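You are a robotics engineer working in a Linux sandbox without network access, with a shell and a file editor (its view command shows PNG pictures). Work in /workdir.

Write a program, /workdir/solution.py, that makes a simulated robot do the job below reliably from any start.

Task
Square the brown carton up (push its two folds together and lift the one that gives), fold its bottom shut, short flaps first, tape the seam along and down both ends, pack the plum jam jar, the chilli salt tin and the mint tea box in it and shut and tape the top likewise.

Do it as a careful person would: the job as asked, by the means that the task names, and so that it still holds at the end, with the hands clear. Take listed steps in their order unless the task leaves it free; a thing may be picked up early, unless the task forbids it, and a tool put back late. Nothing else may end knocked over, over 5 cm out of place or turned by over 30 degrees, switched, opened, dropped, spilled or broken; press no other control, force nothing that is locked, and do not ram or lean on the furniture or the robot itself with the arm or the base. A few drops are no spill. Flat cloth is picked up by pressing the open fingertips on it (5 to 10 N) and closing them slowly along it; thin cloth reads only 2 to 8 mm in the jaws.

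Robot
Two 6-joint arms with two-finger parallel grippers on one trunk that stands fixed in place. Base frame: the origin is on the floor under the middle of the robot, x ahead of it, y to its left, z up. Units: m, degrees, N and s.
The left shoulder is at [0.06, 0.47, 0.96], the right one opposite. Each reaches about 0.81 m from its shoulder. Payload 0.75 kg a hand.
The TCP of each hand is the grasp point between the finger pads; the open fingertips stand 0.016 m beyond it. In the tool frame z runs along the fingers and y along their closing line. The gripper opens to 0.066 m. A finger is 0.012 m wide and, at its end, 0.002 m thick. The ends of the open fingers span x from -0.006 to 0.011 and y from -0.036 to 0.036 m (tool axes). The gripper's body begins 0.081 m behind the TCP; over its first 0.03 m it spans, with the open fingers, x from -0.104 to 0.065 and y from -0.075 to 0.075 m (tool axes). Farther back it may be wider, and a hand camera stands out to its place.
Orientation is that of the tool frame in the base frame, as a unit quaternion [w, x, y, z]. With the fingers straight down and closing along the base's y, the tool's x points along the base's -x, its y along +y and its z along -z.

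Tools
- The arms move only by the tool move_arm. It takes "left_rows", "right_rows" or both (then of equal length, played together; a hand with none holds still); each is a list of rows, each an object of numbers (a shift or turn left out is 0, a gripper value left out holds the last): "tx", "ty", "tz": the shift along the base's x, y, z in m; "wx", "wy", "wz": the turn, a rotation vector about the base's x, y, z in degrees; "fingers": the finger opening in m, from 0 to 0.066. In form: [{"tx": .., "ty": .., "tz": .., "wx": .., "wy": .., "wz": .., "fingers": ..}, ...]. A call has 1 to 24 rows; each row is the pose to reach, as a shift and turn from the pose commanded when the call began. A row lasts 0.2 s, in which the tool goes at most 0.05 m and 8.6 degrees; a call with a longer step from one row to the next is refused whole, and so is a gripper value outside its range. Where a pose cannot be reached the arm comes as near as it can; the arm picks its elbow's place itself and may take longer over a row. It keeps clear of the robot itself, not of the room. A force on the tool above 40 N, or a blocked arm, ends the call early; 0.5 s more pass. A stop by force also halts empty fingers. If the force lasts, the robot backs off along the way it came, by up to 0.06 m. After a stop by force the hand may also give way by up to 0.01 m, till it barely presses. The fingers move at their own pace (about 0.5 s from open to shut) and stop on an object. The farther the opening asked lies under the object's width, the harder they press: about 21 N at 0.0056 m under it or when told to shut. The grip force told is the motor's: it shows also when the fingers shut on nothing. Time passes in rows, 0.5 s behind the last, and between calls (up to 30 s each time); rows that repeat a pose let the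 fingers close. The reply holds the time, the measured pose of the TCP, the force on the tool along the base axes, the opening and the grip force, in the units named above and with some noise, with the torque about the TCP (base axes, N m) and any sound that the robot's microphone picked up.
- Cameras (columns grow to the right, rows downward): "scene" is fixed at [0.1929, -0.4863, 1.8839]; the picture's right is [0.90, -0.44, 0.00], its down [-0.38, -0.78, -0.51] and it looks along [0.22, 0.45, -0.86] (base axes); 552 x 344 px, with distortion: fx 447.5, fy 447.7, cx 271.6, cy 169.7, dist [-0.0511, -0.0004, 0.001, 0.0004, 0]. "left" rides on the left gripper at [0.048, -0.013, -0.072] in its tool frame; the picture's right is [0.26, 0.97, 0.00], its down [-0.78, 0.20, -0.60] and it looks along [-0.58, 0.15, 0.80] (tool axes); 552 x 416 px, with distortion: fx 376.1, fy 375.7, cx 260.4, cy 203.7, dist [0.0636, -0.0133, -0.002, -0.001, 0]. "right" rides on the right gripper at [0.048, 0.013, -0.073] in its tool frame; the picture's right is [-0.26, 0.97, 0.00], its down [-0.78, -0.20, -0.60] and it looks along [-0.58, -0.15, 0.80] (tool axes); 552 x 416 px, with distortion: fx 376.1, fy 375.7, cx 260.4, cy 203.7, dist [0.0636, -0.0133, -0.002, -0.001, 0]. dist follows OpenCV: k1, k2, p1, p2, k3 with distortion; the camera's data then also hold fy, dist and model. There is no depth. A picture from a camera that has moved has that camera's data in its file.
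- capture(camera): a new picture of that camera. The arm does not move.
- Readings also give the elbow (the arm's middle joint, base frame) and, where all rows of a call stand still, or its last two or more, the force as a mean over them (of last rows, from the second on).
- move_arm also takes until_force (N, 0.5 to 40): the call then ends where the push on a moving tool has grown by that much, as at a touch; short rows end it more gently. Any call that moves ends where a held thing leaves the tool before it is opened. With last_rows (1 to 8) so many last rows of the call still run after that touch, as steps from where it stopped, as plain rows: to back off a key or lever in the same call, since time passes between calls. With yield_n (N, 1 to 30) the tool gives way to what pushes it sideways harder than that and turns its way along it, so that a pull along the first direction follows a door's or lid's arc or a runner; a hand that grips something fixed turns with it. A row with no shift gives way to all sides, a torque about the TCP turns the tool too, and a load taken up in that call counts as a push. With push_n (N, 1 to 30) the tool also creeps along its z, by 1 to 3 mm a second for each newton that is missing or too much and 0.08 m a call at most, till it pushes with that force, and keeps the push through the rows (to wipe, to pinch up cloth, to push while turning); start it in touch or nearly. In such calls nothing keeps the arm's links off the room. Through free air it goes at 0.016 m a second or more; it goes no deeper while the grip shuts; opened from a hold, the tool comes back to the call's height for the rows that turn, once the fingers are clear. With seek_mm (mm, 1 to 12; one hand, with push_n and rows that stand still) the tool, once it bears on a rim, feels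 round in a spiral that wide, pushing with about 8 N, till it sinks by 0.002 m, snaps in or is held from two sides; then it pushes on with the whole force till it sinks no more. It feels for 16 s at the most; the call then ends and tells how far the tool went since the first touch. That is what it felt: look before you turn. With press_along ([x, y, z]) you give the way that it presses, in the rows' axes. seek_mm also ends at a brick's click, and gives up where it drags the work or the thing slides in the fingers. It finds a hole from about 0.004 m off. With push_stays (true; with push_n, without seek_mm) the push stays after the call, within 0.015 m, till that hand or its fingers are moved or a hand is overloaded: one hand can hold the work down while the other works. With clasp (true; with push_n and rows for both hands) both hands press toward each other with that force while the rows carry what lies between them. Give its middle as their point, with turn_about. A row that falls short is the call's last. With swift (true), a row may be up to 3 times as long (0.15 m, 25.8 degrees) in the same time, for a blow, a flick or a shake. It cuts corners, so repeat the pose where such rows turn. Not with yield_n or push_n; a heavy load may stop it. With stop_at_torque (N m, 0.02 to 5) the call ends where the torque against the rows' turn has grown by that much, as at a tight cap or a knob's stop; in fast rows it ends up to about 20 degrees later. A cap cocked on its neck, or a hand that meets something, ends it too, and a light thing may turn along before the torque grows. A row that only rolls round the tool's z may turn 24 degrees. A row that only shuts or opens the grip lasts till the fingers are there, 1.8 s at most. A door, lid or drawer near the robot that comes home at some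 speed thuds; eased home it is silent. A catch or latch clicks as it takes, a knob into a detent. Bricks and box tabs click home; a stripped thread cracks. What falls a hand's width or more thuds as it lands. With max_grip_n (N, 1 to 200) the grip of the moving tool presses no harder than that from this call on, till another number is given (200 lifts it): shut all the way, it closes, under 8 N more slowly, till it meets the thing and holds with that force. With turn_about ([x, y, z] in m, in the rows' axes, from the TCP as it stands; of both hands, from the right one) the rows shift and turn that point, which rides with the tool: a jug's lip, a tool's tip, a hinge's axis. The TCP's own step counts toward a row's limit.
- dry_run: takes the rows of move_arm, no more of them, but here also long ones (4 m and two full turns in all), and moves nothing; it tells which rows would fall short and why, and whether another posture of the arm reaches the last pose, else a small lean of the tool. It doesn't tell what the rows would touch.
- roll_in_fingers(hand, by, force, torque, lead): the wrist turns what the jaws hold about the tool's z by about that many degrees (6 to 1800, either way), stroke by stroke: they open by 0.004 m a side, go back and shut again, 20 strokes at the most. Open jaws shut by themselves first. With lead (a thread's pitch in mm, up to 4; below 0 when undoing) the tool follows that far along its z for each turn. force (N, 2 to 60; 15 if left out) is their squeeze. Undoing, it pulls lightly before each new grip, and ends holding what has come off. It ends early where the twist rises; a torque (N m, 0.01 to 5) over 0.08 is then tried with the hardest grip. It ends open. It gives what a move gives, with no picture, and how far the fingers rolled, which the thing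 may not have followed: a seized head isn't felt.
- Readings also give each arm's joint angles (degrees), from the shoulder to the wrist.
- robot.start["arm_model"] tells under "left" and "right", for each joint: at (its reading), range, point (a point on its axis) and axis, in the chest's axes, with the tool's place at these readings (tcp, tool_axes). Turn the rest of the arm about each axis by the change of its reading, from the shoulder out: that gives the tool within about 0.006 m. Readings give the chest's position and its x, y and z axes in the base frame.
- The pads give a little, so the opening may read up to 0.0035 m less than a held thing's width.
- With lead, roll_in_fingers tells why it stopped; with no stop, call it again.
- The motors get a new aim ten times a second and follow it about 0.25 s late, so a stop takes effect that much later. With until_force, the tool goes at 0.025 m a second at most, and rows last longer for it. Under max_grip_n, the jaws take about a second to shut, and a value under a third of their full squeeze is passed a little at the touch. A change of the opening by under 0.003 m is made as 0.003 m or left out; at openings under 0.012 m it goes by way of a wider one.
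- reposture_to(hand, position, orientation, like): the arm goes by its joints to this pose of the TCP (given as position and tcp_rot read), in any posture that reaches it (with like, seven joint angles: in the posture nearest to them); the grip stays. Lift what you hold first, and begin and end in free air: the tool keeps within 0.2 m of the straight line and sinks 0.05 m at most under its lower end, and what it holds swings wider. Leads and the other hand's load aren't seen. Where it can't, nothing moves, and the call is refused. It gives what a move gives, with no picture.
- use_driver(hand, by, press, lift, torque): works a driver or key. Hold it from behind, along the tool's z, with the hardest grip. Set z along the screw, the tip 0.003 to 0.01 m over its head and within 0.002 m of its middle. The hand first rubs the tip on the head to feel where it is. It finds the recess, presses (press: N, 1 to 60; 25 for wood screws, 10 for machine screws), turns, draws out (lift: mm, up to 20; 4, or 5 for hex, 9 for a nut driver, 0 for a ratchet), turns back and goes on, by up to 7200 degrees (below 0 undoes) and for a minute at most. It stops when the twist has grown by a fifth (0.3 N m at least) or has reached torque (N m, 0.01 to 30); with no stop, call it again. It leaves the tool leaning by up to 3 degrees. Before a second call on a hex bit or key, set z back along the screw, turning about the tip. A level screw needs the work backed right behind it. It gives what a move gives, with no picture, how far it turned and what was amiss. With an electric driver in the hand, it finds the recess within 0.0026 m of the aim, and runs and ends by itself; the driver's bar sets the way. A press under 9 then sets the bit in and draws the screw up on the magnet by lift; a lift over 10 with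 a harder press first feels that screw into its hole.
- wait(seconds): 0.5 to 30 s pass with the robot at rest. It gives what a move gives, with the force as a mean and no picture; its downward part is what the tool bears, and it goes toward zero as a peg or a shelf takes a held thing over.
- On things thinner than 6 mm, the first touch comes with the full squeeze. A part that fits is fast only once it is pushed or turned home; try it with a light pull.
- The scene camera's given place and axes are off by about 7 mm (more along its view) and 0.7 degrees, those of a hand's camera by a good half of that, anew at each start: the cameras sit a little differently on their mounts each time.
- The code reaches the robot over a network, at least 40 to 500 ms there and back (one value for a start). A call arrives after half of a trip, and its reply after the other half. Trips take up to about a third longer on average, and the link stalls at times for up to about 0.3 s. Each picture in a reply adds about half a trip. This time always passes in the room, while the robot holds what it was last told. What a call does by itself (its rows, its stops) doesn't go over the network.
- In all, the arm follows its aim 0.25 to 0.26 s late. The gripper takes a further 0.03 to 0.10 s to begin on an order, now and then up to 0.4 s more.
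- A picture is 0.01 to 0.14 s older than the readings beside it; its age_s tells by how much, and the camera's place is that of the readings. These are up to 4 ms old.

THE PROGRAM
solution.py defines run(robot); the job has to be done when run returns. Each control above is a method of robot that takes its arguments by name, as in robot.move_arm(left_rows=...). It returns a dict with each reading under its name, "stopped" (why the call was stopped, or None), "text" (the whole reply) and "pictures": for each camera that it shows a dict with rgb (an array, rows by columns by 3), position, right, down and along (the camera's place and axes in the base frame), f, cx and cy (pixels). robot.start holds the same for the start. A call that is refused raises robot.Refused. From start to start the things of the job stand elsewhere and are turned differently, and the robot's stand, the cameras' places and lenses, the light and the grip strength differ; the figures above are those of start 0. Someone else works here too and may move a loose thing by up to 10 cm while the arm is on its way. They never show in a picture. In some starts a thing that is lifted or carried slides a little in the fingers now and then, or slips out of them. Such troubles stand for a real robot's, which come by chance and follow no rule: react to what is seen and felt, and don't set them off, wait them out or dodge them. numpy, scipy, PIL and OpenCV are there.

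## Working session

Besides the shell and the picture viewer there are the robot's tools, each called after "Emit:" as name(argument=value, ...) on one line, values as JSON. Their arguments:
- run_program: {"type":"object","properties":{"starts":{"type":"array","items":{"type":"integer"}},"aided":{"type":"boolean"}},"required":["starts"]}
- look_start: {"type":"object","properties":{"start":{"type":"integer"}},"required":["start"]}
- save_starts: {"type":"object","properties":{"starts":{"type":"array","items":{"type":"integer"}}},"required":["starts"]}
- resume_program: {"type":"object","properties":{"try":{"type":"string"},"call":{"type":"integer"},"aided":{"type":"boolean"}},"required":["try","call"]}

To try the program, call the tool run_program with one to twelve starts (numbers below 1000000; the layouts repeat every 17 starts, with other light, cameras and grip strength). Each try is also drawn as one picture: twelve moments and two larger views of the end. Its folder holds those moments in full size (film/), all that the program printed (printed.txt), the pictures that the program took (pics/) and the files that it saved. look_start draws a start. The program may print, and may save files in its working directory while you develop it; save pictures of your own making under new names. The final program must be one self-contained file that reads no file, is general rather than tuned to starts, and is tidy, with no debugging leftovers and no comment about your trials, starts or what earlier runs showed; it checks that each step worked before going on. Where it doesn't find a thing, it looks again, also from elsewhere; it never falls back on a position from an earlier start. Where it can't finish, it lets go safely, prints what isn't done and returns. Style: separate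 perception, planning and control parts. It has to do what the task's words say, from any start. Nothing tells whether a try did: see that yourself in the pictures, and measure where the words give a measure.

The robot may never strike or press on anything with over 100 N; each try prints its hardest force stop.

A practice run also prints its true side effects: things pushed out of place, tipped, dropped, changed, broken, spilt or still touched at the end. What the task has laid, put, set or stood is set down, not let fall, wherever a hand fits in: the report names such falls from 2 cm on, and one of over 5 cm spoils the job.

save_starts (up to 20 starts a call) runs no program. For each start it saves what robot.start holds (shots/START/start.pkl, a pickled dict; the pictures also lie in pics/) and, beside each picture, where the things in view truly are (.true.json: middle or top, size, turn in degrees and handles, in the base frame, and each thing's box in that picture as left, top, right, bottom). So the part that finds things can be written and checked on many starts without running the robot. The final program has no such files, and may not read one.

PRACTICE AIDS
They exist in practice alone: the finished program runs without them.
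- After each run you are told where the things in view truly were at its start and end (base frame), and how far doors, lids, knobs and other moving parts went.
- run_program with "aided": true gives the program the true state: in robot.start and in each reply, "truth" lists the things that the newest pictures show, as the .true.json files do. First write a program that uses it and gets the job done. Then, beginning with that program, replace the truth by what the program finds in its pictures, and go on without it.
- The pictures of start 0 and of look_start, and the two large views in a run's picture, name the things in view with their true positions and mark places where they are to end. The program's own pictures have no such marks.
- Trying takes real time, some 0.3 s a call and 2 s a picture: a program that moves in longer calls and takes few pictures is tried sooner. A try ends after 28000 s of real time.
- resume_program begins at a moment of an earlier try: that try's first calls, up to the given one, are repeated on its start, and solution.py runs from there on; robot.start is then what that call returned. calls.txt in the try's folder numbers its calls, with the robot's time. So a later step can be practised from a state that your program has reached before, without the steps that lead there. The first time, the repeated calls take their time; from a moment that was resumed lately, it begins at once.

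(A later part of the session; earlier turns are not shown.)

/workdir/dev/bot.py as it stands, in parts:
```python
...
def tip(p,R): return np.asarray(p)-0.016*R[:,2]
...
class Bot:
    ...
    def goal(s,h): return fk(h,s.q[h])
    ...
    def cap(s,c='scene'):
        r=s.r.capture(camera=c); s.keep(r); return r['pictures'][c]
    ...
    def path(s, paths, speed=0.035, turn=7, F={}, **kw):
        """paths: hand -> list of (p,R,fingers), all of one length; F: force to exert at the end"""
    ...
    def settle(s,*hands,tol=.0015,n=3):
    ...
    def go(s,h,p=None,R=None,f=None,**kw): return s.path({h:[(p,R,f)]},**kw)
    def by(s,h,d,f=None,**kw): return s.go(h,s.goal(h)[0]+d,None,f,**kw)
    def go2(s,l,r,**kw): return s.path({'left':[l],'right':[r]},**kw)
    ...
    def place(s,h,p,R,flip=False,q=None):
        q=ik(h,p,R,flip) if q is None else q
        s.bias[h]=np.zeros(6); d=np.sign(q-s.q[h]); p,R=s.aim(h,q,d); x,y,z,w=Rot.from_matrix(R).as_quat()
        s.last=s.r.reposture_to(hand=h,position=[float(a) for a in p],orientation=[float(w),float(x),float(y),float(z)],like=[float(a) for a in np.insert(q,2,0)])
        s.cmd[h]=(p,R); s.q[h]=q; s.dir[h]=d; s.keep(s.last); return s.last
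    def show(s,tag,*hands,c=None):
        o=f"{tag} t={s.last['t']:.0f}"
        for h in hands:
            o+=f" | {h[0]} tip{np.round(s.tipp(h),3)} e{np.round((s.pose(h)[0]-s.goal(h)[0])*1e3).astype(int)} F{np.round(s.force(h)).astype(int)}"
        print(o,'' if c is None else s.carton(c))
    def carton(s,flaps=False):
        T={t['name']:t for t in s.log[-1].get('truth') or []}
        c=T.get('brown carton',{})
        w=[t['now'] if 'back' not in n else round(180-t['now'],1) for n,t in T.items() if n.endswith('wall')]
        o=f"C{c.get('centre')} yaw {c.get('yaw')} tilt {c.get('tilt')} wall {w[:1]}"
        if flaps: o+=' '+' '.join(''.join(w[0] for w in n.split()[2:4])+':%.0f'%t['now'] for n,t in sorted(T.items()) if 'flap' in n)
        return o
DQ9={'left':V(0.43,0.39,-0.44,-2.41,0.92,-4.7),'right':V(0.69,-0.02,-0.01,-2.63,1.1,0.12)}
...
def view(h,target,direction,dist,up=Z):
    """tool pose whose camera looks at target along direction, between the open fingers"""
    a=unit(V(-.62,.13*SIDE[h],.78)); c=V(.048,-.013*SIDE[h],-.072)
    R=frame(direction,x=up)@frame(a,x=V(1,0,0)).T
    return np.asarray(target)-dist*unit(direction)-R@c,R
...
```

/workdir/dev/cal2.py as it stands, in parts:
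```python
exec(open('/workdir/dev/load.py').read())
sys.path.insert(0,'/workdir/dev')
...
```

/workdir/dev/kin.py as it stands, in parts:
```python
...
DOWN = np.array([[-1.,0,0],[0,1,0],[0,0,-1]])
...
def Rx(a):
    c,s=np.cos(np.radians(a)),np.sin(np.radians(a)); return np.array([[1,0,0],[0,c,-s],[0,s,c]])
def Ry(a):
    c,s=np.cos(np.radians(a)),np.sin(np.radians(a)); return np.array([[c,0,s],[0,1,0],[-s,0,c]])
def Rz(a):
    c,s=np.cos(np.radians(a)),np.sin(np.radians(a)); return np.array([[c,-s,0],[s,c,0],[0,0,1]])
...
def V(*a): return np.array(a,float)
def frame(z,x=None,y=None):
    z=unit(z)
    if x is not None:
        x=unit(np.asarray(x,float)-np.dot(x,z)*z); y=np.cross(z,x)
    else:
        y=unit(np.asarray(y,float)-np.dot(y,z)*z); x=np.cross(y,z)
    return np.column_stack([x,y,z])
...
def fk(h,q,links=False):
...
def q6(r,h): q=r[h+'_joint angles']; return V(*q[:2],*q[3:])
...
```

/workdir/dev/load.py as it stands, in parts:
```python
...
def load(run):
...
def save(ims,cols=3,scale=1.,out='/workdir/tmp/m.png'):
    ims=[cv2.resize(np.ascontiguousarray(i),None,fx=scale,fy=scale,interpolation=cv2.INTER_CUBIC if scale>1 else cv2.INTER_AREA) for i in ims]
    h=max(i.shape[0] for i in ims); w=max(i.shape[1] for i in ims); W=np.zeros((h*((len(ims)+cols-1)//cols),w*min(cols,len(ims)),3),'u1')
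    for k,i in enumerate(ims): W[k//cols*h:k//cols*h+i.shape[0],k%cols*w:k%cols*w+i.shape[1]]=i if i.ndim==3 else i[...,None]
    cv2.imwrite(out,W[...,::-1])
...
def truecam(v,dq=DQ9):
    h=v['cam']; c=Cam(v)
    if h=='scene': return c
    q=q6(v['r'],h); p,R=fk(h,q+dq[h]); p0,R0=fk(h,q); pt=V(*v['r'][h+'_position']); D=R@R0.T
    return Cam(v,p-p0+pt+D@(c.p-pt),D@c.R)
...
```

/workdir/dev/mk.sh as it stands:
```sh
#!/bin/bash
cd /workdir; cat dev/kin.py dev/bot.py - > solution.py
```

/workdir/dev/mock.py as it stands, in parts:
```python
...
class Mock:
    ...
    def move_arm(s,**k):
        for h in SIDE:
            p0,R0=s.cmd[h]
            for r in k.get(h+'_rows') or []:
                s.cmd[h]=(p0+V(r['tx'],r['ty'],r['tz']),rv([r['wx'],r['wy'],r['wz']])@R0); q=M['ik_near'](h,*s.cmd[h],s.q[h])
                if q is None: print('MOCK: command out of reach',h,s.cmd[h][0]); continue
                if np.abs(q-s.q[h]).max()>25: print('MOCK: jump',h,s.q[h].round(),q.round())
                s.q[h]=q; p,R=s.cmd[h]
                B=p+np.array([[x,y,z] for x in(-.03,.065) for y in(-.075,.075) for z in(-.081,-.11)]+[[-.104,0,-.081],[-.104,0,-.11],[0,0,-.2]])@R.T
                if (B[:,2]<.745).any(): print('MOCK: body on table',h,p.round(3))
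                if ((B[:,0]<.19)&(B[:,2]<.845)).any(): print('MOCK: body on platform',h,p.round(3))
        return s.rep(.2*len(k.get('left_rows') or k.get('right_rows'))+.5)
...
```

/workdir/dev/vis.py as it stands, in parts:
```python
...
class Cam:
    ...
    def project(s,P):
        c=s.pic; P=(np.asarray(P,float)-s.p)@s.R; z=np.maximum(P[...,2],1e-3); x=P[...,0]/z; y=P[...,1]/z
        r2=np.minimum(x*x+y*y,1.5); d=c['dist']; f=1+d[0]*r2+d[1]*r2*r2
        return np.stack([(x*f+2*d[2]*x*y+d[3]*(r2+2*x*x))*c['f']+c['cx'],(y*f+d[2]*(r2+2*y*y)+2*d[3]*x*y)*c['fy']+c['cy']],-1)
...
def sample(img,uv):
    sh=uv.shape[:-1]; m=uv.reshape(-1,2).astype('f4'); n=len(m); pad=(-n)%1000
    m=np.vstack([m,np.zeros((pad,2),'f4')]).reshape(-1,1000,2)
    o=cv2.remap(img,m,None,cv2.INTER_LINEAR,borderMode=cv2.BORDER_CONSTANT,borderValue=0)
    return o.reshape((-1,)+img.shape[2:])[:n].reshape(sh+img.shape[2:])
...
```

Emit:
resume_program(try="019_start9", call=7, aided=true)

```text
start 9: the program ran to its end; ended at 52 s after 28 calls; force stops 1, the hardest at 43 N; side effects: none; picture: runs/023_start9/film.png
truly, at the start (base frame, m): brown carton middle [0.415, 0.07, 0.742], turned -90.0 degrees; plum jam jar middle [0.583, -0.303, 0.775], turned 97.0 degrees; brown carton inside top [0.372, 0.07, 0.818], turned -90.0 degrees; chilli salt tin middle [0.494, -0.313, 0.77], turned 97.0 degrees; mint tea box middle [0.404, -0.324, 0.777], turned 97.0 degrees; brown carton left bottom flap middle [0.332, 0.1, 0.748], turned to 0.0 degrees (shut 90.0, open 0.0); brown carton front bottom flap middle [0.328, 0.07, 0.742], turned to 0.0 degrees (shut 90.0, open 0.0); brown carton left wall middle [0.415, 0.1, 0.748], turned to 2.0 degrees (shut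 90.0, open 0.0); pantry tray middle [0.494, -0.313, 0.746], turned 97.0 degrees; brown carton right wall middle [0.414, -0.11, 0.744], turned to 2.0 degrees (shut 90.0, open 0.0); brown carton left top flap middle [0.497, 0.1, 0.748], turned to 0.0 degrees (shut 90.0, open 0.0); brown carton front top flap middle [0.501, 0.07, 0.742], turned to 0.0 degrees (shut 90.0, open 0.0); brown carton back wall middle [0.414, -0.08, 0.751], turned to 178.0 degrees (shut 90.0, open 0.0); brown carton back bottom flap middle [0.328, -0.08, 0.751], turned to 0.0 degrees (shut 90.0, open 0.0); brown carton back top flap middle [0.501, -0.08, 0.751], turned to 0.0 degrees (shut 90.0, open 0.0); red tape gun middle [0.456, 0.35, 0.769], turned 0.0 degrees
truly, at the end (base frame, m): brown carton middle [0.459, 0.084, 0.742], turned -87.0 degrees; plum jam jar middle [0.583, -0.303, 0.775], turned 97.0 degrees; brown carton inside top [0.417, 0.082, 0.819], turned -87.0 degrees; chilli salt tin middle [0.494, -0.313, 0.77], turned 97.0 degrees; mint tea box middle [0.404, -0.324, 0.777], turned 97.0 degrees; brown carton left bottom flap middle [0.375, 0.111, 0.754], turned to 1.0 degrees (shut 90.0, open 0.0); brown carton front bottom flap middle [0.373, 0.08, 0.742], turned to -0.4 degrees (shut 90.0, open 0.0); brown carton right bottom flap middle [0.384, -0.099, 0.752], turned to 0.7 degrees (shut 90.0, open 0.0); brown carton back bottom flap middle [0.379, -0.069, 0.764], turned to -0.1 degrees (shut 90.0, open 0.0); brown carton back wall middle [0.465, -0.065, 0.764], turned to 173.1 degrees (shut 90.0, open 0.0); brown carton left wall middle [0.457, 0.114, 0.755], turned to 6.9 degrees (shut 90.0, open 0.0); brown carton back top flap middle [0.552, -0.061, 0.763], turned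 to 0.0 degrees (shut 90.0, open 0.0); pantry tray middle [0.494, -0.313, 0.746], turned 97.0 degrees; brown carton left top flap middle [0.54, 0.118, 0.754], turned to 0.0 degrees (shut 90.0, open 0.0); brown carton front top flap middle [0.545, 0.088, 0.742], turned to 0.5 degrees (shut 90.0, open 0.0); red tape gun middle [0.456, 0.35, 0.769], turned 0.0 degrees
truly, parts that move: brown carton left bottom flap turns from 90 (shut) to 0 (open) degrees: 0 at the start, 0 to 4.6 on the way, 1 at the end; brown carton front bottom flap turns from 90 (shut) to 0 (open) degrees: 0 at the start, -3.9 to 0 on the way, -0.4 at the end; brown carton left wall turns from 90 (shut) to 0 (open) degrees: 2 at the start, 2 to 33.4 on the way, 6.9 at the end; brown carton right wall turns from 90 (shut) to 0 (open) degrees: 2 at the start, 2 to 2 on the way, 2 at the end; brown carton left top flap turns from 90 (shut) to 0 (open) degrees: 0 at the start, 0 to 0 on the way, 0 at the end; brown carton front top flap turns from 90 (shut) to 0 (open) degrees: 0 at the start, 0 to 0.6 on the way, 0.5 at the end; brown carton back wall turns from 90 (shut) to 0 (open) degrees: 178 at the start, 146.6 to 178 on the way, 173.1 at the end; brown carton back bottom flap turns from 90 (shut) to 0 (open) degrees: 0 at the start, -0.1 to 0 on the way, -0.1 at the end
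C[0.447, 0.071, 0.742] yaw -91.0 tilt 0 wall [2.0]
pin t=24 | l tip[0.33  0.125 0.743] e[0 2 0] F[-4  5 26] C[0.451, 0.07, 0.742] yaw -92.0 tilt 0 wall [2.0] bb:0 bt:0 fb:-0 ft:0 lb:0 lt:0
under t=26 | l tip[0.331 0.126 0.744] e[0 2 0] F[-5  6 31] | r tip[ 0.405 -0.151  0.756] e[-3 -1  2] F[ -4 -18   6] C[0.451, 0.072, 0.742] yaw -92.0 tilt 0 wall [2.0]
a4 t=28 | r tip[ 0.407 -0.151  0.767] e[-1  0  0] F[  6 -13  -2] C[0.452, 0.072, 0.742] yaw -91.0 tilt 0 wall [5.2] bb:0 bt:0 fb:-0 ft:0 lb:0 lt:0
a8 t=30 | r tip[ 0.407 -0.151  0.781] e[-1  0  1] F[  5 -11  -1] C[0.452, 0.073, 0.742] yaw -91.0 tilt 0 wall [9.8] bb:0 bt:0 fb:-0 ft:0 lb:0 lt:0
a14 t=33 | r tip[ 0.407 -0.151  0.794] e[-1 -1 -4] F[ 8 -9 -7] C[0.452, 0.073, 0.747] yaw -91.0 tilt 1 wall [11.1] bb:0 bt:0 fb:-1 ft:0 lb:2 lt:0
a20 t=36 | r tip[ 0.409 -0.152  0.811] e[ 1 -4 -4] F[  8 -10  -6] C[0.453, 0.075, 0.756] yaw -91.0 tilt 3 wall [10.8] bb:0 bt:0 fb:-4 ft:0 lb:5 lt:0
   ! 38.2 ['stopped in row 3 (left hand): the force on the tool passed its limit at 43 N (the readings are from after the stop); the commanded pose is now the measured one']
a30 t=38 | r tip[ 0.411 -0.151  0.817] e[0 0 1] F[-1  0  0] C[0.453, 0.075, 0.755] yaw -90.0 tilt 4 wall [11.8] bb:0 bt:0 fb:-3 ft:0 lb:2 lt:0
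a45 t=43 | r tip[ 0.403 -0.098  0.881] e[-6 15 10] F[ 2 -4 -3] C[0.457, 0.082, 0.758] yaw -88.0 tilt 9 wall [33.4] bb:-0 bt:0 fb:-2 lb:5 lt:0 rt:-0
a30 t=46 | r tip[ 0.41  -0.134  0.845] e[2 2 6] F[-1  1  2] C[0.459, 0.083, 0.752] yaw -87.0 tilt 6 wall [19.3] bb:-0 bt:0 fb:-2 ft:1 lb:1 lt:0
a15 t=49 | r tip[ 0.413 -0.148  0.809] e[4 2 8] F[-2 -2  0] C[0.459, 0.084, 0.742] yaw -87.0 tilt 0 wall [6.9] bb:-0 bt:0 fb:-0 ft:0 lb:1 lt:0
a0 t=52 | r tip[ 0.413 -0.149  0.762] e[4 2 8] F[-2 -2  1] C[0.459, 0.084, 0.742] yaw -87.0 tilt 0 wall [6.9] bb:-0 bt:0 fb:-0 ft:0 lb:1 lt:0
```

```bash
cd /workdir; tail -3 runs/023_start9/calls.txt; dev/mk.sh <<'EOF'
@guarded
def run(robot,S):
    b=S['b']=Bot(robot,DQ9,'023_start9')
    b.go2((b.goal(L)[0]+V(-.01,0,.08),None,0),(b.goal(R)[0]+V(0,-.02,.1),None,.066))
    b.place(L,V(.36,.12,.93),DOWN); b.place(R,*view(R,V(.36,.12,.975),V(0,1,-.1),.33,V(0,0,-1)))
    for yaw,f in ((0,0),(0,.066),(-90,.066),(-90,0)):
        b.go(L,V(.36,.12,.93),Rz(yaw)@DOWN,f); b.go(L,None,None,f); b.cap(R)
    c=b.truth['brown carton']; print(b.carton()); A=Rz(c['yaw']+90); O=V(*c['centre'][:2],0); W=lambda x,y,z:O+A@V(x,y,z)
    RL=A@Rx(-28)@DOWN; RR=A@Rx(22)@DOWN; yr=-.257
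    hook=lambda p,Rr:(p-Rr@V(0,-.033,.016),Rr,.066)
    b.place(R,*hook(W(0,yr-.01,.85),RR)[:2])
    b.go2((tip(W(0,.118,.82),RL),RL,0),hook(W(0,yr-.01,.80),RR))
    b.go2((tip(W(0,.118,.765),RL),RL,0),hook(W(0,yr-.01,.765),RR)); b.settle(L,R)
    b.go2((tip(W(0,.118,.739),RL),RL,0),hook(W(0,yr-.01,.752),RR),speed=.006)
    b.go(L,tip(W(0,.107,.739),RL),speed=.005); b.show('stop',L,R,c=1)
    def arc(a):
        Rr=A@Rx(22+min(a,45))@DOWN
        return hook(W(0,-.105-.152*np.cos(np.radians(a))+.003,.737+.15*np.sin(np.radians(a))),Rr)
    F={R:A@V(0,8,0),L:A@V(0,-8,0)}; a=7
    for top in (7,12,20,30,45,60):
        b.path({R:[arc(k) for k in np.linspace(a,top,4)[1:]],L:[(None,None,0)]*3},speed=.006,F=F); a=top; b.cap(); b.show('a%d'%a,L,R,c=0)
EOF
python3 dev/mock.py 9 023
```

```text
33 49.3 s capture
34 51.6 s move_arm
35 52.0 s capture
mock done, t=86
```

Emit:
resume_program(try="023_start9", call=35, aided=true)

```text
start 9: the program ran to its end; ended at 102 s after 32 calls; force stops 1, the hardest at 43 N; side effects: carton right is still touched; carton left is still touched; picture: runs/024_start9/film.png
truly, at the start (base frame, m): brown carton middle [0.415, 0.07, 0.742], turned -90.0 degrees; plum jam jar middle [0.583, -0.303, 0.775], turned 97.0 degrees; brown carton inside top [0.372, 0.07, 0.818], turned -90.0 degrees; chilli salt tin middle [0.494, -0.313, 0.77], turned 97.0 degrees; mint tea box middle [0.404, -0.324, 0.777], turned 97.0 degrees; brown carton left bottom flap middle [0.332, 0.1, 0.748], turned to 0.0 degrees (shut 90.0, open 0.0); brown carton front bottom flap middle [0.328, 0.07, 0.742], turned to 0.0 degrees (shut 90.0, open 0.0); brown carton left wall middle [0.415, 0.1, 0.748], turned to 2.0 degrees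 (shut 90.0, open 0.0); pantry tray middle [0.494, -0.313, 0.746], turned 97.0 degrees; brown carton right wall middle [0.414, -0.11, 0.744], turned to 2.0 degrees (shut 90.0, open 0.0); brown carton left top flap middle [0.497, 0.1, 0.748], turned to 0.0 degrees (shut 90.0, open 0.0); brown carton front top flap middle [0.501, 0.07, 0.742], turned to 0.0 degrees (shut 90.0, open 0.0); brown carton back wall middle [0.414, -0.08, 0.751], turned to 178.0 degrees (shut 90.0, open 0.0); brown carton back bottom flap middle [0.328, -0.08, 0.751], turned to 0.0 degrees (shut 90.0, open 0.0); brown carton back top flap middle [0.501, -0.08, 0.751], turned to 0.0 degrees (shut 90.0, open 0.0); red tape gun middle [0.456, 0.35, 0.769], turned 0.0 degrees
truly, at the end (base frame, m): brown carton middle [0.458, 0.075, 0.783], turned -87.0 degrees; plum jam jar middle [0.583, -0.303, 0.775], turned 97.0 degrees; brown carton inside top [0.414, 0.103, 0.854], turned -87.0 degrees; chilli salt tin middle [0.494, -0.313, 0.77], turned 97.0 degrees; mint tea box middle [0.404, -0.324, 0.777], turned 97.0 degrees; brown carton right wall middle [0.466, -0.079, 0.873], turned to 16.5 degrees (shut 90.0, open 0.0); brown carton back wall middle [0.464, -0.039, 0.883], turned to 163.5 degrees (shut 90.0, open 0.0); brown carton left wall middle [0.456, 0.116, 0.793], turned to 16.5 degrees (shut 90.0, open 0.0); brown carton right bottom flap middle [0.384, -0.083, 0.874], turned to 0.7 degrees (shut 90.0, open 0.0); brown carton right top flap middle [0.548, -0.075, 0.873], turned to -0.1 degrees (shut 90.0, open 0.0); brown carton back bottom flap middle [0.378, -0.043, 0.883], turned to -0.1 degrees (shut 90.0, open 0.0); brown carton back top flap middle [0.55, -0.034, 0.882], turned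 to 0.0 degrees (shut 90.0, open 0.0); brown carton left bottom flap middle [0.373, 0.111, 0.793], turned to 0.6 degrees (shut 90.0, open 0.0); brown carton left top flap middle [0.538, 0.12, 0.793], turned to 0.0 degrees (shut 90.0, open 0.0); brown carton front bottom flap middle [0.371, 0.071, 0.784], turned to 0.0 degrees (shut 90.0, open 0.0); red tape gun middle [0.456, 0.35, 0.769], turned 0.0 degrees
truly, parts that move: brown carton left bottom flap turns from 90 (shut) to 0 (open) degrees: 0 at the start, 0 to 4.6 on the way, 0.6 at the end; brown carton front bottom flap turns from 90 (shut) to 0 (open) degrees: 0 at the start, -3.9 to 0 on the way, 0 at the end; brown carton left wall turns from 90 (shut) to 0 (open) degrees: 2 at the start, 2 to 33.4 on the way, 16.5 at the end; brown carton right wall turns from 90 (shut) to 0 (open) degrees: 2 at the start, 2 to 16.5 on the way, 16.5 at the end; brown carton left top flap turns from 90 (shut) to 0 (open) degrees: 0 at the start, 0 to 0 on the way, 0 at the end; brown carton front top flap turns from 90 (shut) to 0 (open) degrees: 0 at the start, 0 to 0.6 on the way, 0.5 at the end; brown carton back wall turns from 90 (shut) to 0 (open) degrees: 178 at the start, 146.6 to 178 on the way, 163.5 at the end; brown carton back bottom flap turns from 90 (shut) to 0 (open) degrees: 0 at the start, -0.1 to 0 on the way, -0.1 at the end
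C[0.459, 0.084, 0.742] yaw -87.0 tilt 0 wall [6.9]
stop t=84 | l tip[0.456 0.199 0.741] e[2 8 2] F[-8  8 11] | r tip[ 0.471 -0.152  0.764] e[-1  0  0] F[0 0 1] C[0.459, 0.084, 0.742] yaw -87.0 tilt 0 wall [6.9] bb:-0 bt:0 fb:-0 ft:0 lb:1 lt:0
a7 t=86 | l tip[0.455 0.189 0.741] e[ 1 -2  2] F[-2  9  4] | r tip[ 0.475 -0.143  0.771] e[ 4 -4  0] F[ 4 -8  0] C[0.46, 0.08, 0.742] yaw -86.0 tilt 0 wall [7.6]
a12 t=89 | l tip[0.452 0.184 0.741] e[-1 -7  2] F[-2  4  1] | r tip[ 0.468 -0.131  0.79 ] e[-3  8  3] F[ 3 -1 -1] C[0.458, 0.072, 0.742] yaw -87.0 tilt 0 wall [19.9]
a20 t=92 | l tip[0.45  0.179 0.742] e[ -4 -11   2] F[-2  2  0] | r tip[ 0.461 -0.12   0.815] e[-10  16   4] F[ 3  0 -2] C[0.457, 0.07, 0.75] yaw -88.0 tilt 4 wall [20.3]
a30 t=94 | l tip[0.449 0.178 0.742] e[ -4 -13   3] F[-2  1  0] | r tip[ 0.46  -0.113  0.843] e[-10  16   5] F[ 4  2 -1] C[0.457, 0.069, 0.756] yaw -87.0 tilt 8 wall [19.8]
a45 t=97 | l tip[0.449 0.177 0.742] e[ -4 -13   3] F[-1  2  0] | r tip[ 0.459 -0.098  0.877] e[-10  14   4] F[ 0 -1  1] C[0.457, 0.071, 0.77] yaw -87.0 tilt 15 wall [17.5]
a60 t=101 | l tip[0.45  0.177 0.742] e[ -4 -13   3] F[-1  2  1] | r tip[ 0.457 -0.068  0.901] e[-10  13   3] F[ 1 -1 -4] C[0.458, 0.075, 0.783] yaw -87.0 tilt 23 wall [16.5]
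```

```bash
cd /workdir; python3 - <<'E'
exec(open('/workdir/dev/load.py').read())
L,vs=load('024'); vs=[v for v in vs if v['cam']=='right'][:4]
ims=[]
for k,v in enumerate(vs):
    c=truecam(v); p,R=fk('left',q6(v['r'],'left')+DQ9['left'])
    U,W=np.meshgrid(np.arange(-.125,.125,.0005),np.arange(-.16,.03,.0005))
    ax=0 if k<2 else 1
    o=sample(v['rgb'],c.project(p+U[...,None]*R[:,ax]+W[...,None]*R[:,2])).copy()
    o=(255*(o/255.)**.6).astype('u1')
    for u in np.arange(-.12,.121,.02): j=int(round((u+.125)/.0005)); o[::4,j]=(0,255,255); cv2.putText(o,'%d'%round(u*1e3),(j,10),0,.35,(0,0,255))
    for w in np.arange(-.14,.021,.02): j=int(round((w+.16)/.0005)); o[j,::4]=(0,255,255); cv2.putText(o,'%d'%round(w*1e3),(0,j),0,.35,(0,0,255))
    ims.append(o)
save(ims,2,1.5)
E
```

```text
(no output)
```

View /workdir/tmp/m.png

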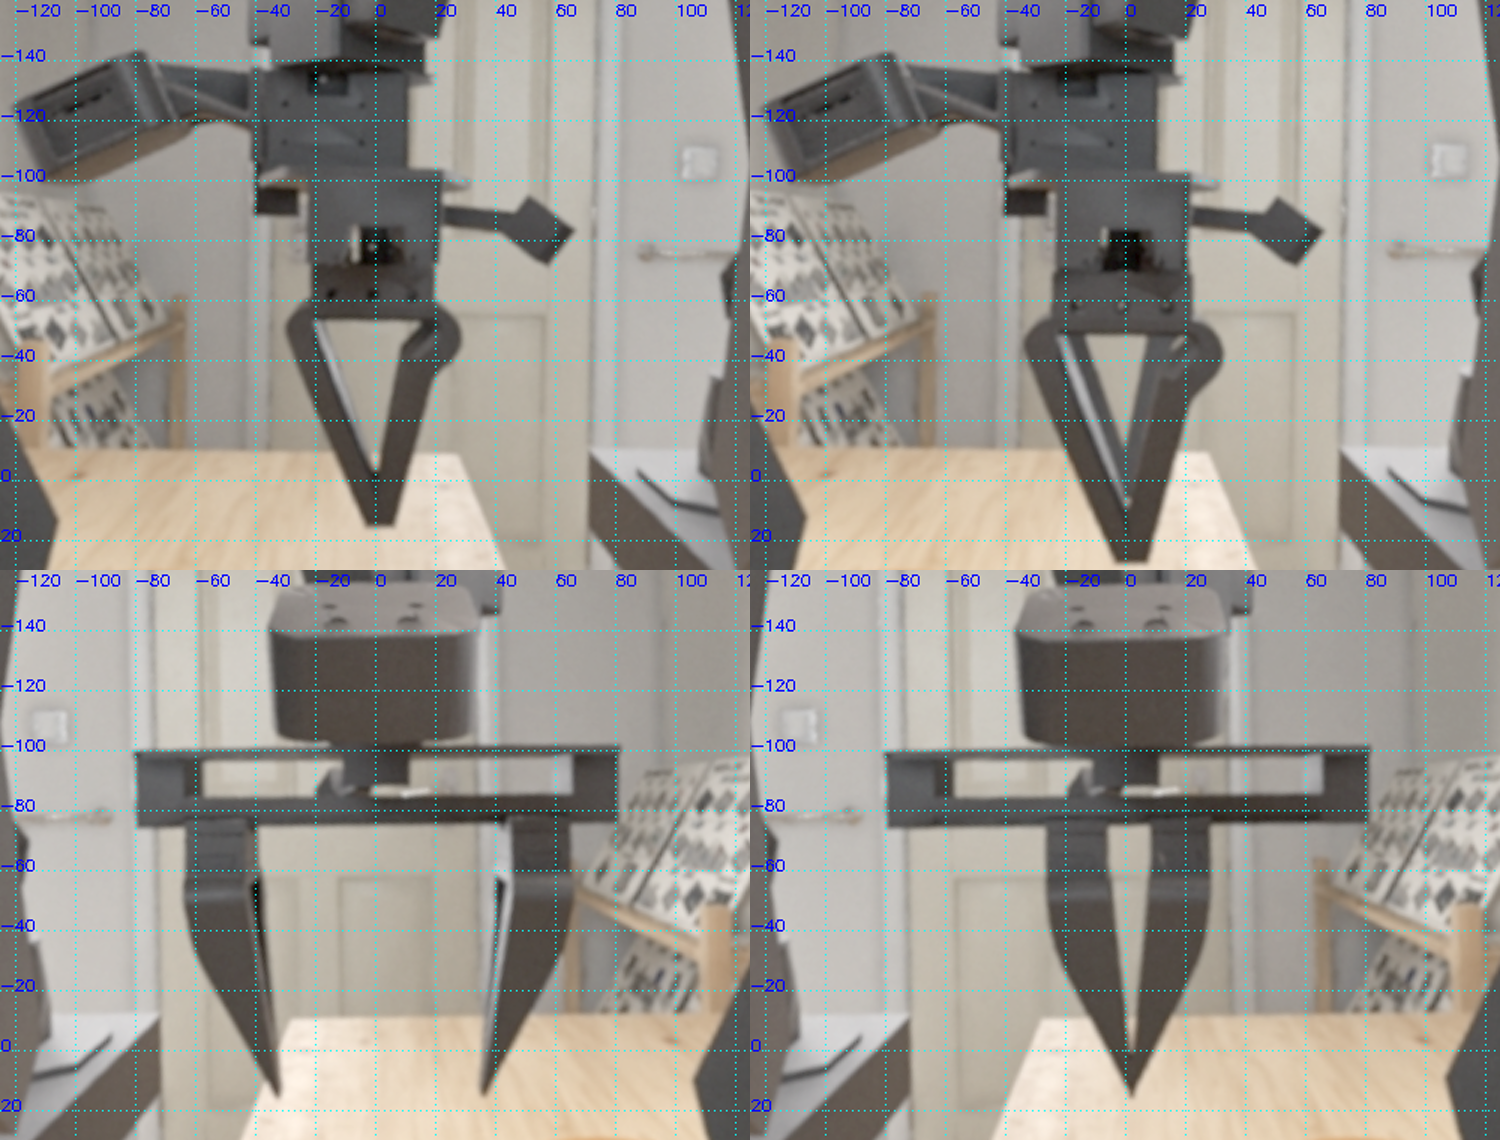

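```bash
cd /workdir; dev/mk.sh <<'EOF'
@guarded
def run(robot,S):
    b=S['b']=Bot(robot,DQ9,'019_start9'); b.q[R]=b.q[R]-b.dq[R]+DQ9[R]; b.dq=DQ9; b.cap()
    c=b.truth['brown carton']; print(b.carton()); A=Rz(c['yaw']+90); O=V(*c['centre'][:2],0); W=lambda x,y,z:O+A@V(x,y,z)
    RL=A@Ry(-37)@frame([0,0,-1],x=[0,1,0]); RR=A@Rx(18)@DOWN; xe=-.1195; yr=-.257
    hook=lambda p:(p-RR@V(0,-.025,.016),RR,.05)
    b.go2((tip(W(xe-.008,.05,.80),RL),RL,0),hook(W(-.03,yr-.01,.80)))
    b.go2((tip(W(xe-.008,.05,.765),RL),RL,0),hook(W(-.03,yr-.01,.765))); b.settle(L,R)
    b.go2((tip(W(xe-.008,.05,.7465),RL),RL,0),hook(W(-.03,yr-.01,.7415)),speed=.006)
    b.by(L,A@V(.011,0,0),speed=.004)
    b.by(L,V(0,0,-.003),F={L:V(0,0,-15)}); b.show('pin',L,c=1)
    def arc(a,h=0):
        c,s=np.cos(np.radians(a)),np.sin(np.radians(a)); d=-.0105+h
        return hook(W(-.03,-.105-.152*c-.003*s+(.003 if a<77 else .003-.012*np.tan(np.radians(a-77))),.747+.152*s+d))
    def push(a): return {R:A@(V(-.25,1,0)+V(0,0,-.4)*min(a/60,1))*np.interp(a,[8,30],[11,4])}
    b.go(R,*arc(2),speed=.004,F=push(0)); b.show('under',L,R,c=0)
    a=2
    for top in (8,15,30,45,60,75,90):
        b.path({R:[arc(k) for k in np.linspace(a,top,3)[1:]]},speed=.005,F=push(top)); a=top; b.cap(); b.show('a%d'%a,L,R,c=0)
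    for top in (40,110,60,125,70,140,75):
        b.path({R:[arc(k,0 if top>a else .012) for k in np.linspace(a,top,8)[1:]]},speed=.012); a=top; b.cap(); b.show('a%d'%a,R,c=0)
EOF
python3 dev/mock.py 9 019 10.6
```

```text
MOCK: body on platform left [0.303 0.121 0.813]
MOCK: body on platform left [0.301 0.124 0.785]
MOCK: body on platform left [0.302 0.121 0.77 ]
MOCK: body on platform left [0.311 0.124 0.789]
MOCK: body on platform left [0.309 0.119 0.778]
MOCK: body on platform left [0.312 0.125 0.79 ]
MOCK: body on platform left [0.311 0.127 0.776]
MOCK: body on platform left [0.312 0.125 0.773]
MOCK: body on platform left [0.313 0.124 0.769]
MOCK: body on platform left [0.313 0.123 0.765]
MOCK: body on platform left [0.317 0.123 0.765]
MOCK: body on platform left [0.316 0.13  0.747]
['solution.py", line 176, in run', 'solution.py", line 216, in run', 'olution.py", line 107, in path'] <run_path>.Unreach: right [0.417  0.0736 0.8665] None
mock done, t=53
```

```bash
cd /workdir; python3 - <<'E'
s=open('dev/mock.py').read()
s=s.replace("B=p+np.array([[x,y,z] for x in(-.03,.065) for y in(-.075,.075) for z in(-.081,-.11)]+[[-.104,0,-.081],[-.104,0,-.11],[0,0,-.2]])@R.T",
"B=p+np.array([[x,y,z] for x in(-.02,.02) for y in(-.078,.078) for z in(-.078,-.1)]+[[.066,0,-.082],[.055,0,-.072],[-.107,0,-.098],[-.12,0,-.122],[0,0,-.2]])@R.T")
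s=s.replace("(B[:,0]<.19)&(B[:,2]<.845)","(B[:,0]<.185)&(B[:,2]<.84)")
open('dev/mock.py','w').write(s)
E
dev/mk.sh <<'EOF'
@guarded
def run(robot,S):
    b=S['b']=Bot(robot,DQ9)
    X=.4145; RL=Rx(-20)@DOWN; RR=Rx(15)@DOWN
    b.go2((V(X,.15,.86),RL,0),(V(X,-.13,.86),RR,0))
    P=lambda x,z:((tip(V(x,.13,z),RL),RL,0),(tip(V(x,-.11,z),RR),RR,0))
    b.go2(*P(X,.765)); b.settle(L,R); F={L:V(0,0,-4),R:V(0,0,-4)}
    b.go2(*P(X,.751),speed=.005,F=F); b.go2(*P(X+.05,.751),speed=.008,F=F); b.go2(*P(X+.05,.80)); b.cap()
    c=b.truth['brown carton']; print(b.carton()); A=Rz(c['yaw']+90); O=V(max(c['centre'][0],.455),c['centre'][1],0); W=lambda x,y,z:O+A@V(x,y,z)
    RL=A@Ry(-36)@frame([0,0,-1],x=[0,1,0]); xe=-.1195; yr=-.257
    def hook(p,t=18): RR=A@Rx(t)@DOWN; return (p-RR@V(0,-.025,.016),RR,.05)
    b.go2((tip(W(xe-.008,.05,.80),RL),RL,0),hook(W(-.03,yr-.01,.80)))
    b.go2((tip(W(xe-.008,.05,.765),RL),RL,0),hook(W(-.03,yr-.01,.765))); b.settle(L,R)
    b.go2((tip(W(xe-.008,.05,.7465),RL),RL,0),hook(W(-.03,yr-.01,.7415)),speed=.006)
    b.by(L,A@V(.011,0,0),speed=.004)
    b.by(L,V(0,0,-.003),F={L:V(0,0,-15)}); b.show('pin',L,c=1)
    def arc(a,h=0):
        c,s=np.cos(np.radians(a)),np.sin(np.radians(a)); t=np.interp(a,[45,100],[18,45]); m=np.radians(min(t-5,90-a)); d=np.interp(a,[30,80],[.0105,.02])
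        return hook(W(-.03,-.105-.152*c-.002*s+d*np.sin(m),.747+.152*s-d*np.cos(m)+h),t)
    def push(a): return {R:A@(V(-.25,1,0)+V(0,0,-.4)*min(a/60,1))*np.interp(a,[8,30,60],[11,4,1])}
    b.go(R,*arc(2),speed=.004,F=push(0)); b.show('under',L,R,c=0)
    a=2
    for top in (8,15,30,45,60,75,90):
        b.path({R:[arc(k) for k in np.linspace(a,top,3)[1:]]},speed=.005,F=push(top)); a=top; b.cap(); b.show('a%d'%a,L,R,c=0)
    for top in (45,110,60,125,70,140,75):
        b.path({R:[arc(k) for k in np.linspace(a,top,8)[1:]]},speed=.012); a=top; b.cap(); b.show('a%d'%a,R,c=0)
EOF
python3 dev/mock.py 9
```

```text
mock done, t=56
```

Emit:
run_program(starts=[9], aided=true)

```text
start 9: the program ran to its end; ended at 77 s after 43 calls; force stops 0; side effects: none; picture: runs/025_start9/film.png
truly, at the start (base frame, m): brown carton middle [0.415, 0.07, 0.742], turned -90.0 degrees; plum jam jar middle [0.583, -0.303, 0.775], turned 97.0 degrees; brown carton inside top [0.372, 0.07, 0.818], turned -90.0 degrees; chilli salt tin middle [0.494, -0.313, 0.77], turned 97.0 degrees; mint tea box middle [0.404, -0.324, 0.777], turned 97.0 degrees; brown carton left bottom flap middle [0.332, 0.1, 0.748], turned to 0.0 degrees (shut 90.0, open 0.0); brown carton front bottom flap middle [0.328, 0.07, 0.742], turned to 0.0 degrees (shut 90.0, open 0.0); brown carton left wall middle [0.415, 0.1, 0.748], turned to 2.0 degrees (shut 90.0, open 0.0); pantry tray middle [0.494, -0.313, 0.746], turned 97.0 degrees; brown carton right wall middle [0.414, -0.11, 0.744], turned to 2.0 degrees (shut 90.0, open 0.0); brown carton left top flap middle [0.497, 0.1, 0.748], turned to 0.0 degrees (shut 90.0, open 0.0); brown carton front top flap middle [0.501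, 0.07, 0.742], turned to 0.0 degrees (shut 90.0, open 0.0); brown carton back wall middle [0.414, -0.08, 0.751], turned to 178.0 degrees (shut 90.0, open 0.0); brown carton back bottom flap middle [0.328, -0.08, 0.751], turned to 0.0 degrees (shut 90.0, open 0.0); brown carton back top flap middle [0.501, -0.08, 0.751], turned to 0.0 degrees (shut 90.0, open 0.0); red tape gun middle [0.456, 0.35, 0.769], turned 0.0 degrees
truly, at the end (base frame, m): brown carton middle [0.482, 0.128, 0.742], turned -85.0 degrees; plum jam jar middle [0.583, -0.303, 0.775], turned 97.0 degrees; brown carton inside top [0.44, 0.124, 0.818], turned -85.0 degrees; chilli salt tin middle [0.494, -0.313, 0.77], turned 97.0 degrees; mint tea box middle [0.404, -0.324, 0.777], turned 97.0 degrees; brown carton front bottom flap middle [0.396, 0.121, 0.742], turned to 0.1 degrees (shut 90.0, open 0.0); brown carton left bottom flap middle [0.397, 0.155, 0.768], turned to 1.0 degrees (shut 90.0, open 0.0); brown carton back bottom flap middle [0.408, -0.022, 0.791], turned to -0.9 degrees (shut 90.0, open 0.0); brown carton back wall middle [0.494, -0.014, 0.791], turned to 162.4 degrees (shut 90.0, open 0.0); brown carton left wall middle [0.479, 0.162, 0.768], turned to 17.6 degrees (shut 90.0, open 0.0); brown carton back top flap middle [0.58, -0.007, 0.791], turned to 0.0 degrees (shut 90.0, open 0.0); brown carton left top flap middle [0.561, 0.169, 0.768], turned to 0.0 degrees (shut 90.0, open 0.0); brown carton front top flap middle [0.568, 0.135, 0.742], turned to 1.0 degrees (shut 90.0, open 0.0); red tape gun middle [0.456, 0.35, 0.769], turned 0.0 degrees; pantry tray middle [0.494, -0.313, 0.746], turned 97.0 degrees; leaflet middle [0.805, 0.05, 0.873], turned -90.0 degrees
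truly, parts that move: brown carton left bottom flap turns from 90 (shut) to 0 (open) degrees: 0 at the start, 0 to 7.2 on the way, 1 at the end; brown carton front bottom flap turns from 90 (shut) to 0 (open) degrees: 0 at the start, -2.2 to 0.1 on the way, 0.1 at the end; brown carton left wall turns from 90 (shut) to 0 (open) degrees: 2 at the start, 2 to 57.6 on the way, 17.6 at the end; brown carton right wall turns from 90 (shut) to 0 (open) degrees: 2 at the start, 2 to 57.6 on the way, 17.6 at the end; brown carton left top flap turns from 90 (shut) to 0 (open) degrees: 0 at the start, 0 to 0 on the way, 0 at the end; brown carton front top flap turns from 90 (shut) to 0 (open) degrees: 0 at the start, 0 to 1 on the way, 1 at the end; brown carton back wall turns from 90 (shut) to 0 (open) degrees: 178 at the start, 122.4 to 178 on the way, 162.4 at the end; brown carton back bottom flap turns from 90 (shut) to 0 (open) degrees: 0 at the start, -1 to 0 on the way, -0.9 at the end
C[0.46, 0.072, 0.742] yaw -91.0 tilt 0 wall [2.0]
pin t=23 | l tip[0.342 0.123 0.744] e[-3 -1  0] F[-4  4 20] C[0.463, 0.071, 0.742] yaw -92.0 tilt 0 wall [2.0] bb:0 bt:0 fb:-0 ft:0 lb:0 lt:0
under t=25 | l tip[0.342 0.123 0.744] e[-2 -1  0] F[-4  5 23] | r tip[ 0.423 -0.157  0.751] e[-2  1  1] F[ -3 -14   3] C[0.464, 0.072, 0.742] yaw -92.0 tilt 0 wall [2.0]
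a8 t=26 | l tip[0.342 0.124 0.744] e[-2 -1  0] F[-5  6 23] | r tip[ 0.424 -0.156  0.764] e[-2  1 -2] F[ 2 -9 -2] C[0.464, 0.072, 0.742] yaw -92.0 tilt 0 wall [6.6]
a15 t=29 | l tip[0.342 0.124 0.744] e[-2 -1  0] F[-5  6 22] | r tip[ 0.424 -0.153  0.782] e[-2  0 -2] F[ 1 -8 -3] C[0.464, 0.072, 0.742] yaw -92.0 tilt 0 wall [13.8]
a30 t=32 | l tip[0.342 0.123 0.744] e[-2 -1  0] F[-4  5 22] | r tip[ 0.425 -0.141  0.818] e[-1 -2 -3] F[ 0 -4 -3] C[0.464, 0.073, 0.742] yaw -91.0 tilt 0 wall [28.4]
a45 t=35 | l tip[0.343 0.123 0.744] e[-2 -1  0] F[-4  4 20] | r tip[ 0.428 -0.121  0.846] e[ 2 -6 -3] F[-1 -6 -1] C[0.465, 0.074, 0.742] yaw -91.0 tilt 0 wall [42.3]
a60 t=38 | l tip[0.343 0.123 0.744] e[-1 -1  0] F[-5  6 21] | r tip[ 0.432 -0.09   0.872] e[ 5 -8 -2] F[ 0 -4  0] C[0.466, 0.074, 0.742] yaw -91.0 tilt 0 wall [57.0]
a75 t=42 | l tip[0.347 0.125 0.744] e[2 1 1] F[-2  6 22] | r tip[ 0.453 -0.079  0.88 ] e[ 25 -30  -8] F[  1 -14  -1] C[0.474, 0.086, 0.745] yaw -86.0 tilt 1 wall [57.6]
a90 t=45 | l tip[0.346 0.127 0.741] e[ 2  3 -2] F[-3  5  5] | r tip[ 0.477 -0.064  0.889] e[ 48 -48  -6] F[  2 -11   0] C[0.469, 0.14, 0.776] yaw -78.0 tilt 17 wall [29.0]
a45 t=49 | r tip[ 0.426 -0.116  0.848] e[-1 -1 -1] F[1 0 1] C[0.482, 0.128, 0.742] yaw -85.0 tilt 0 wall [17.6]
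a110 t=54 | r tip[0.429 0.027 0.889] e[ 0 -1  0] F[-3 -2  0] C[0.482, 0.128, 0.742] yaw -85.0 tilt 0 wall [17.6]
a60 t=59 | r tip[ 0.427 -0.083  0.873] e[ 0 -1 -1] F[ 3  2 -1] C[0.482, 0.128, 0.742] yaw -85.0 tilt 0 wall [17.6]
a125 t=63 | r tip[0.43  0.057 0.873] e[ 1 -2  0] F[-4 -3  2] C[0.482, 0.128, 0.742] yaw -85.0 tilt 0 wall [17.6]
a70 t=67 | r tip[ 0.427 -0.059  0.884] e[ 0 -1 -2] F[ 4  3 -1] C[0.482, 0.128, 0.742] yaw -85.0 tilt 0 wall [17.6]
a140 t=72 | r tip[0.431 0.083 0.851] e[ 1 -2  1] F[-4 -4  0] C[0.482, 0.128, 0.742] yaw -85.0 tilt 0 wall [17.6]
a75 t=76 | r tip[ 0.427 -0.049  0.888] e[ 0 -1 -1] F[ 3  4 -1] C[0.482, 0.128, 0.742] yaw -85.0 tilt 0 wall [17.6]
```

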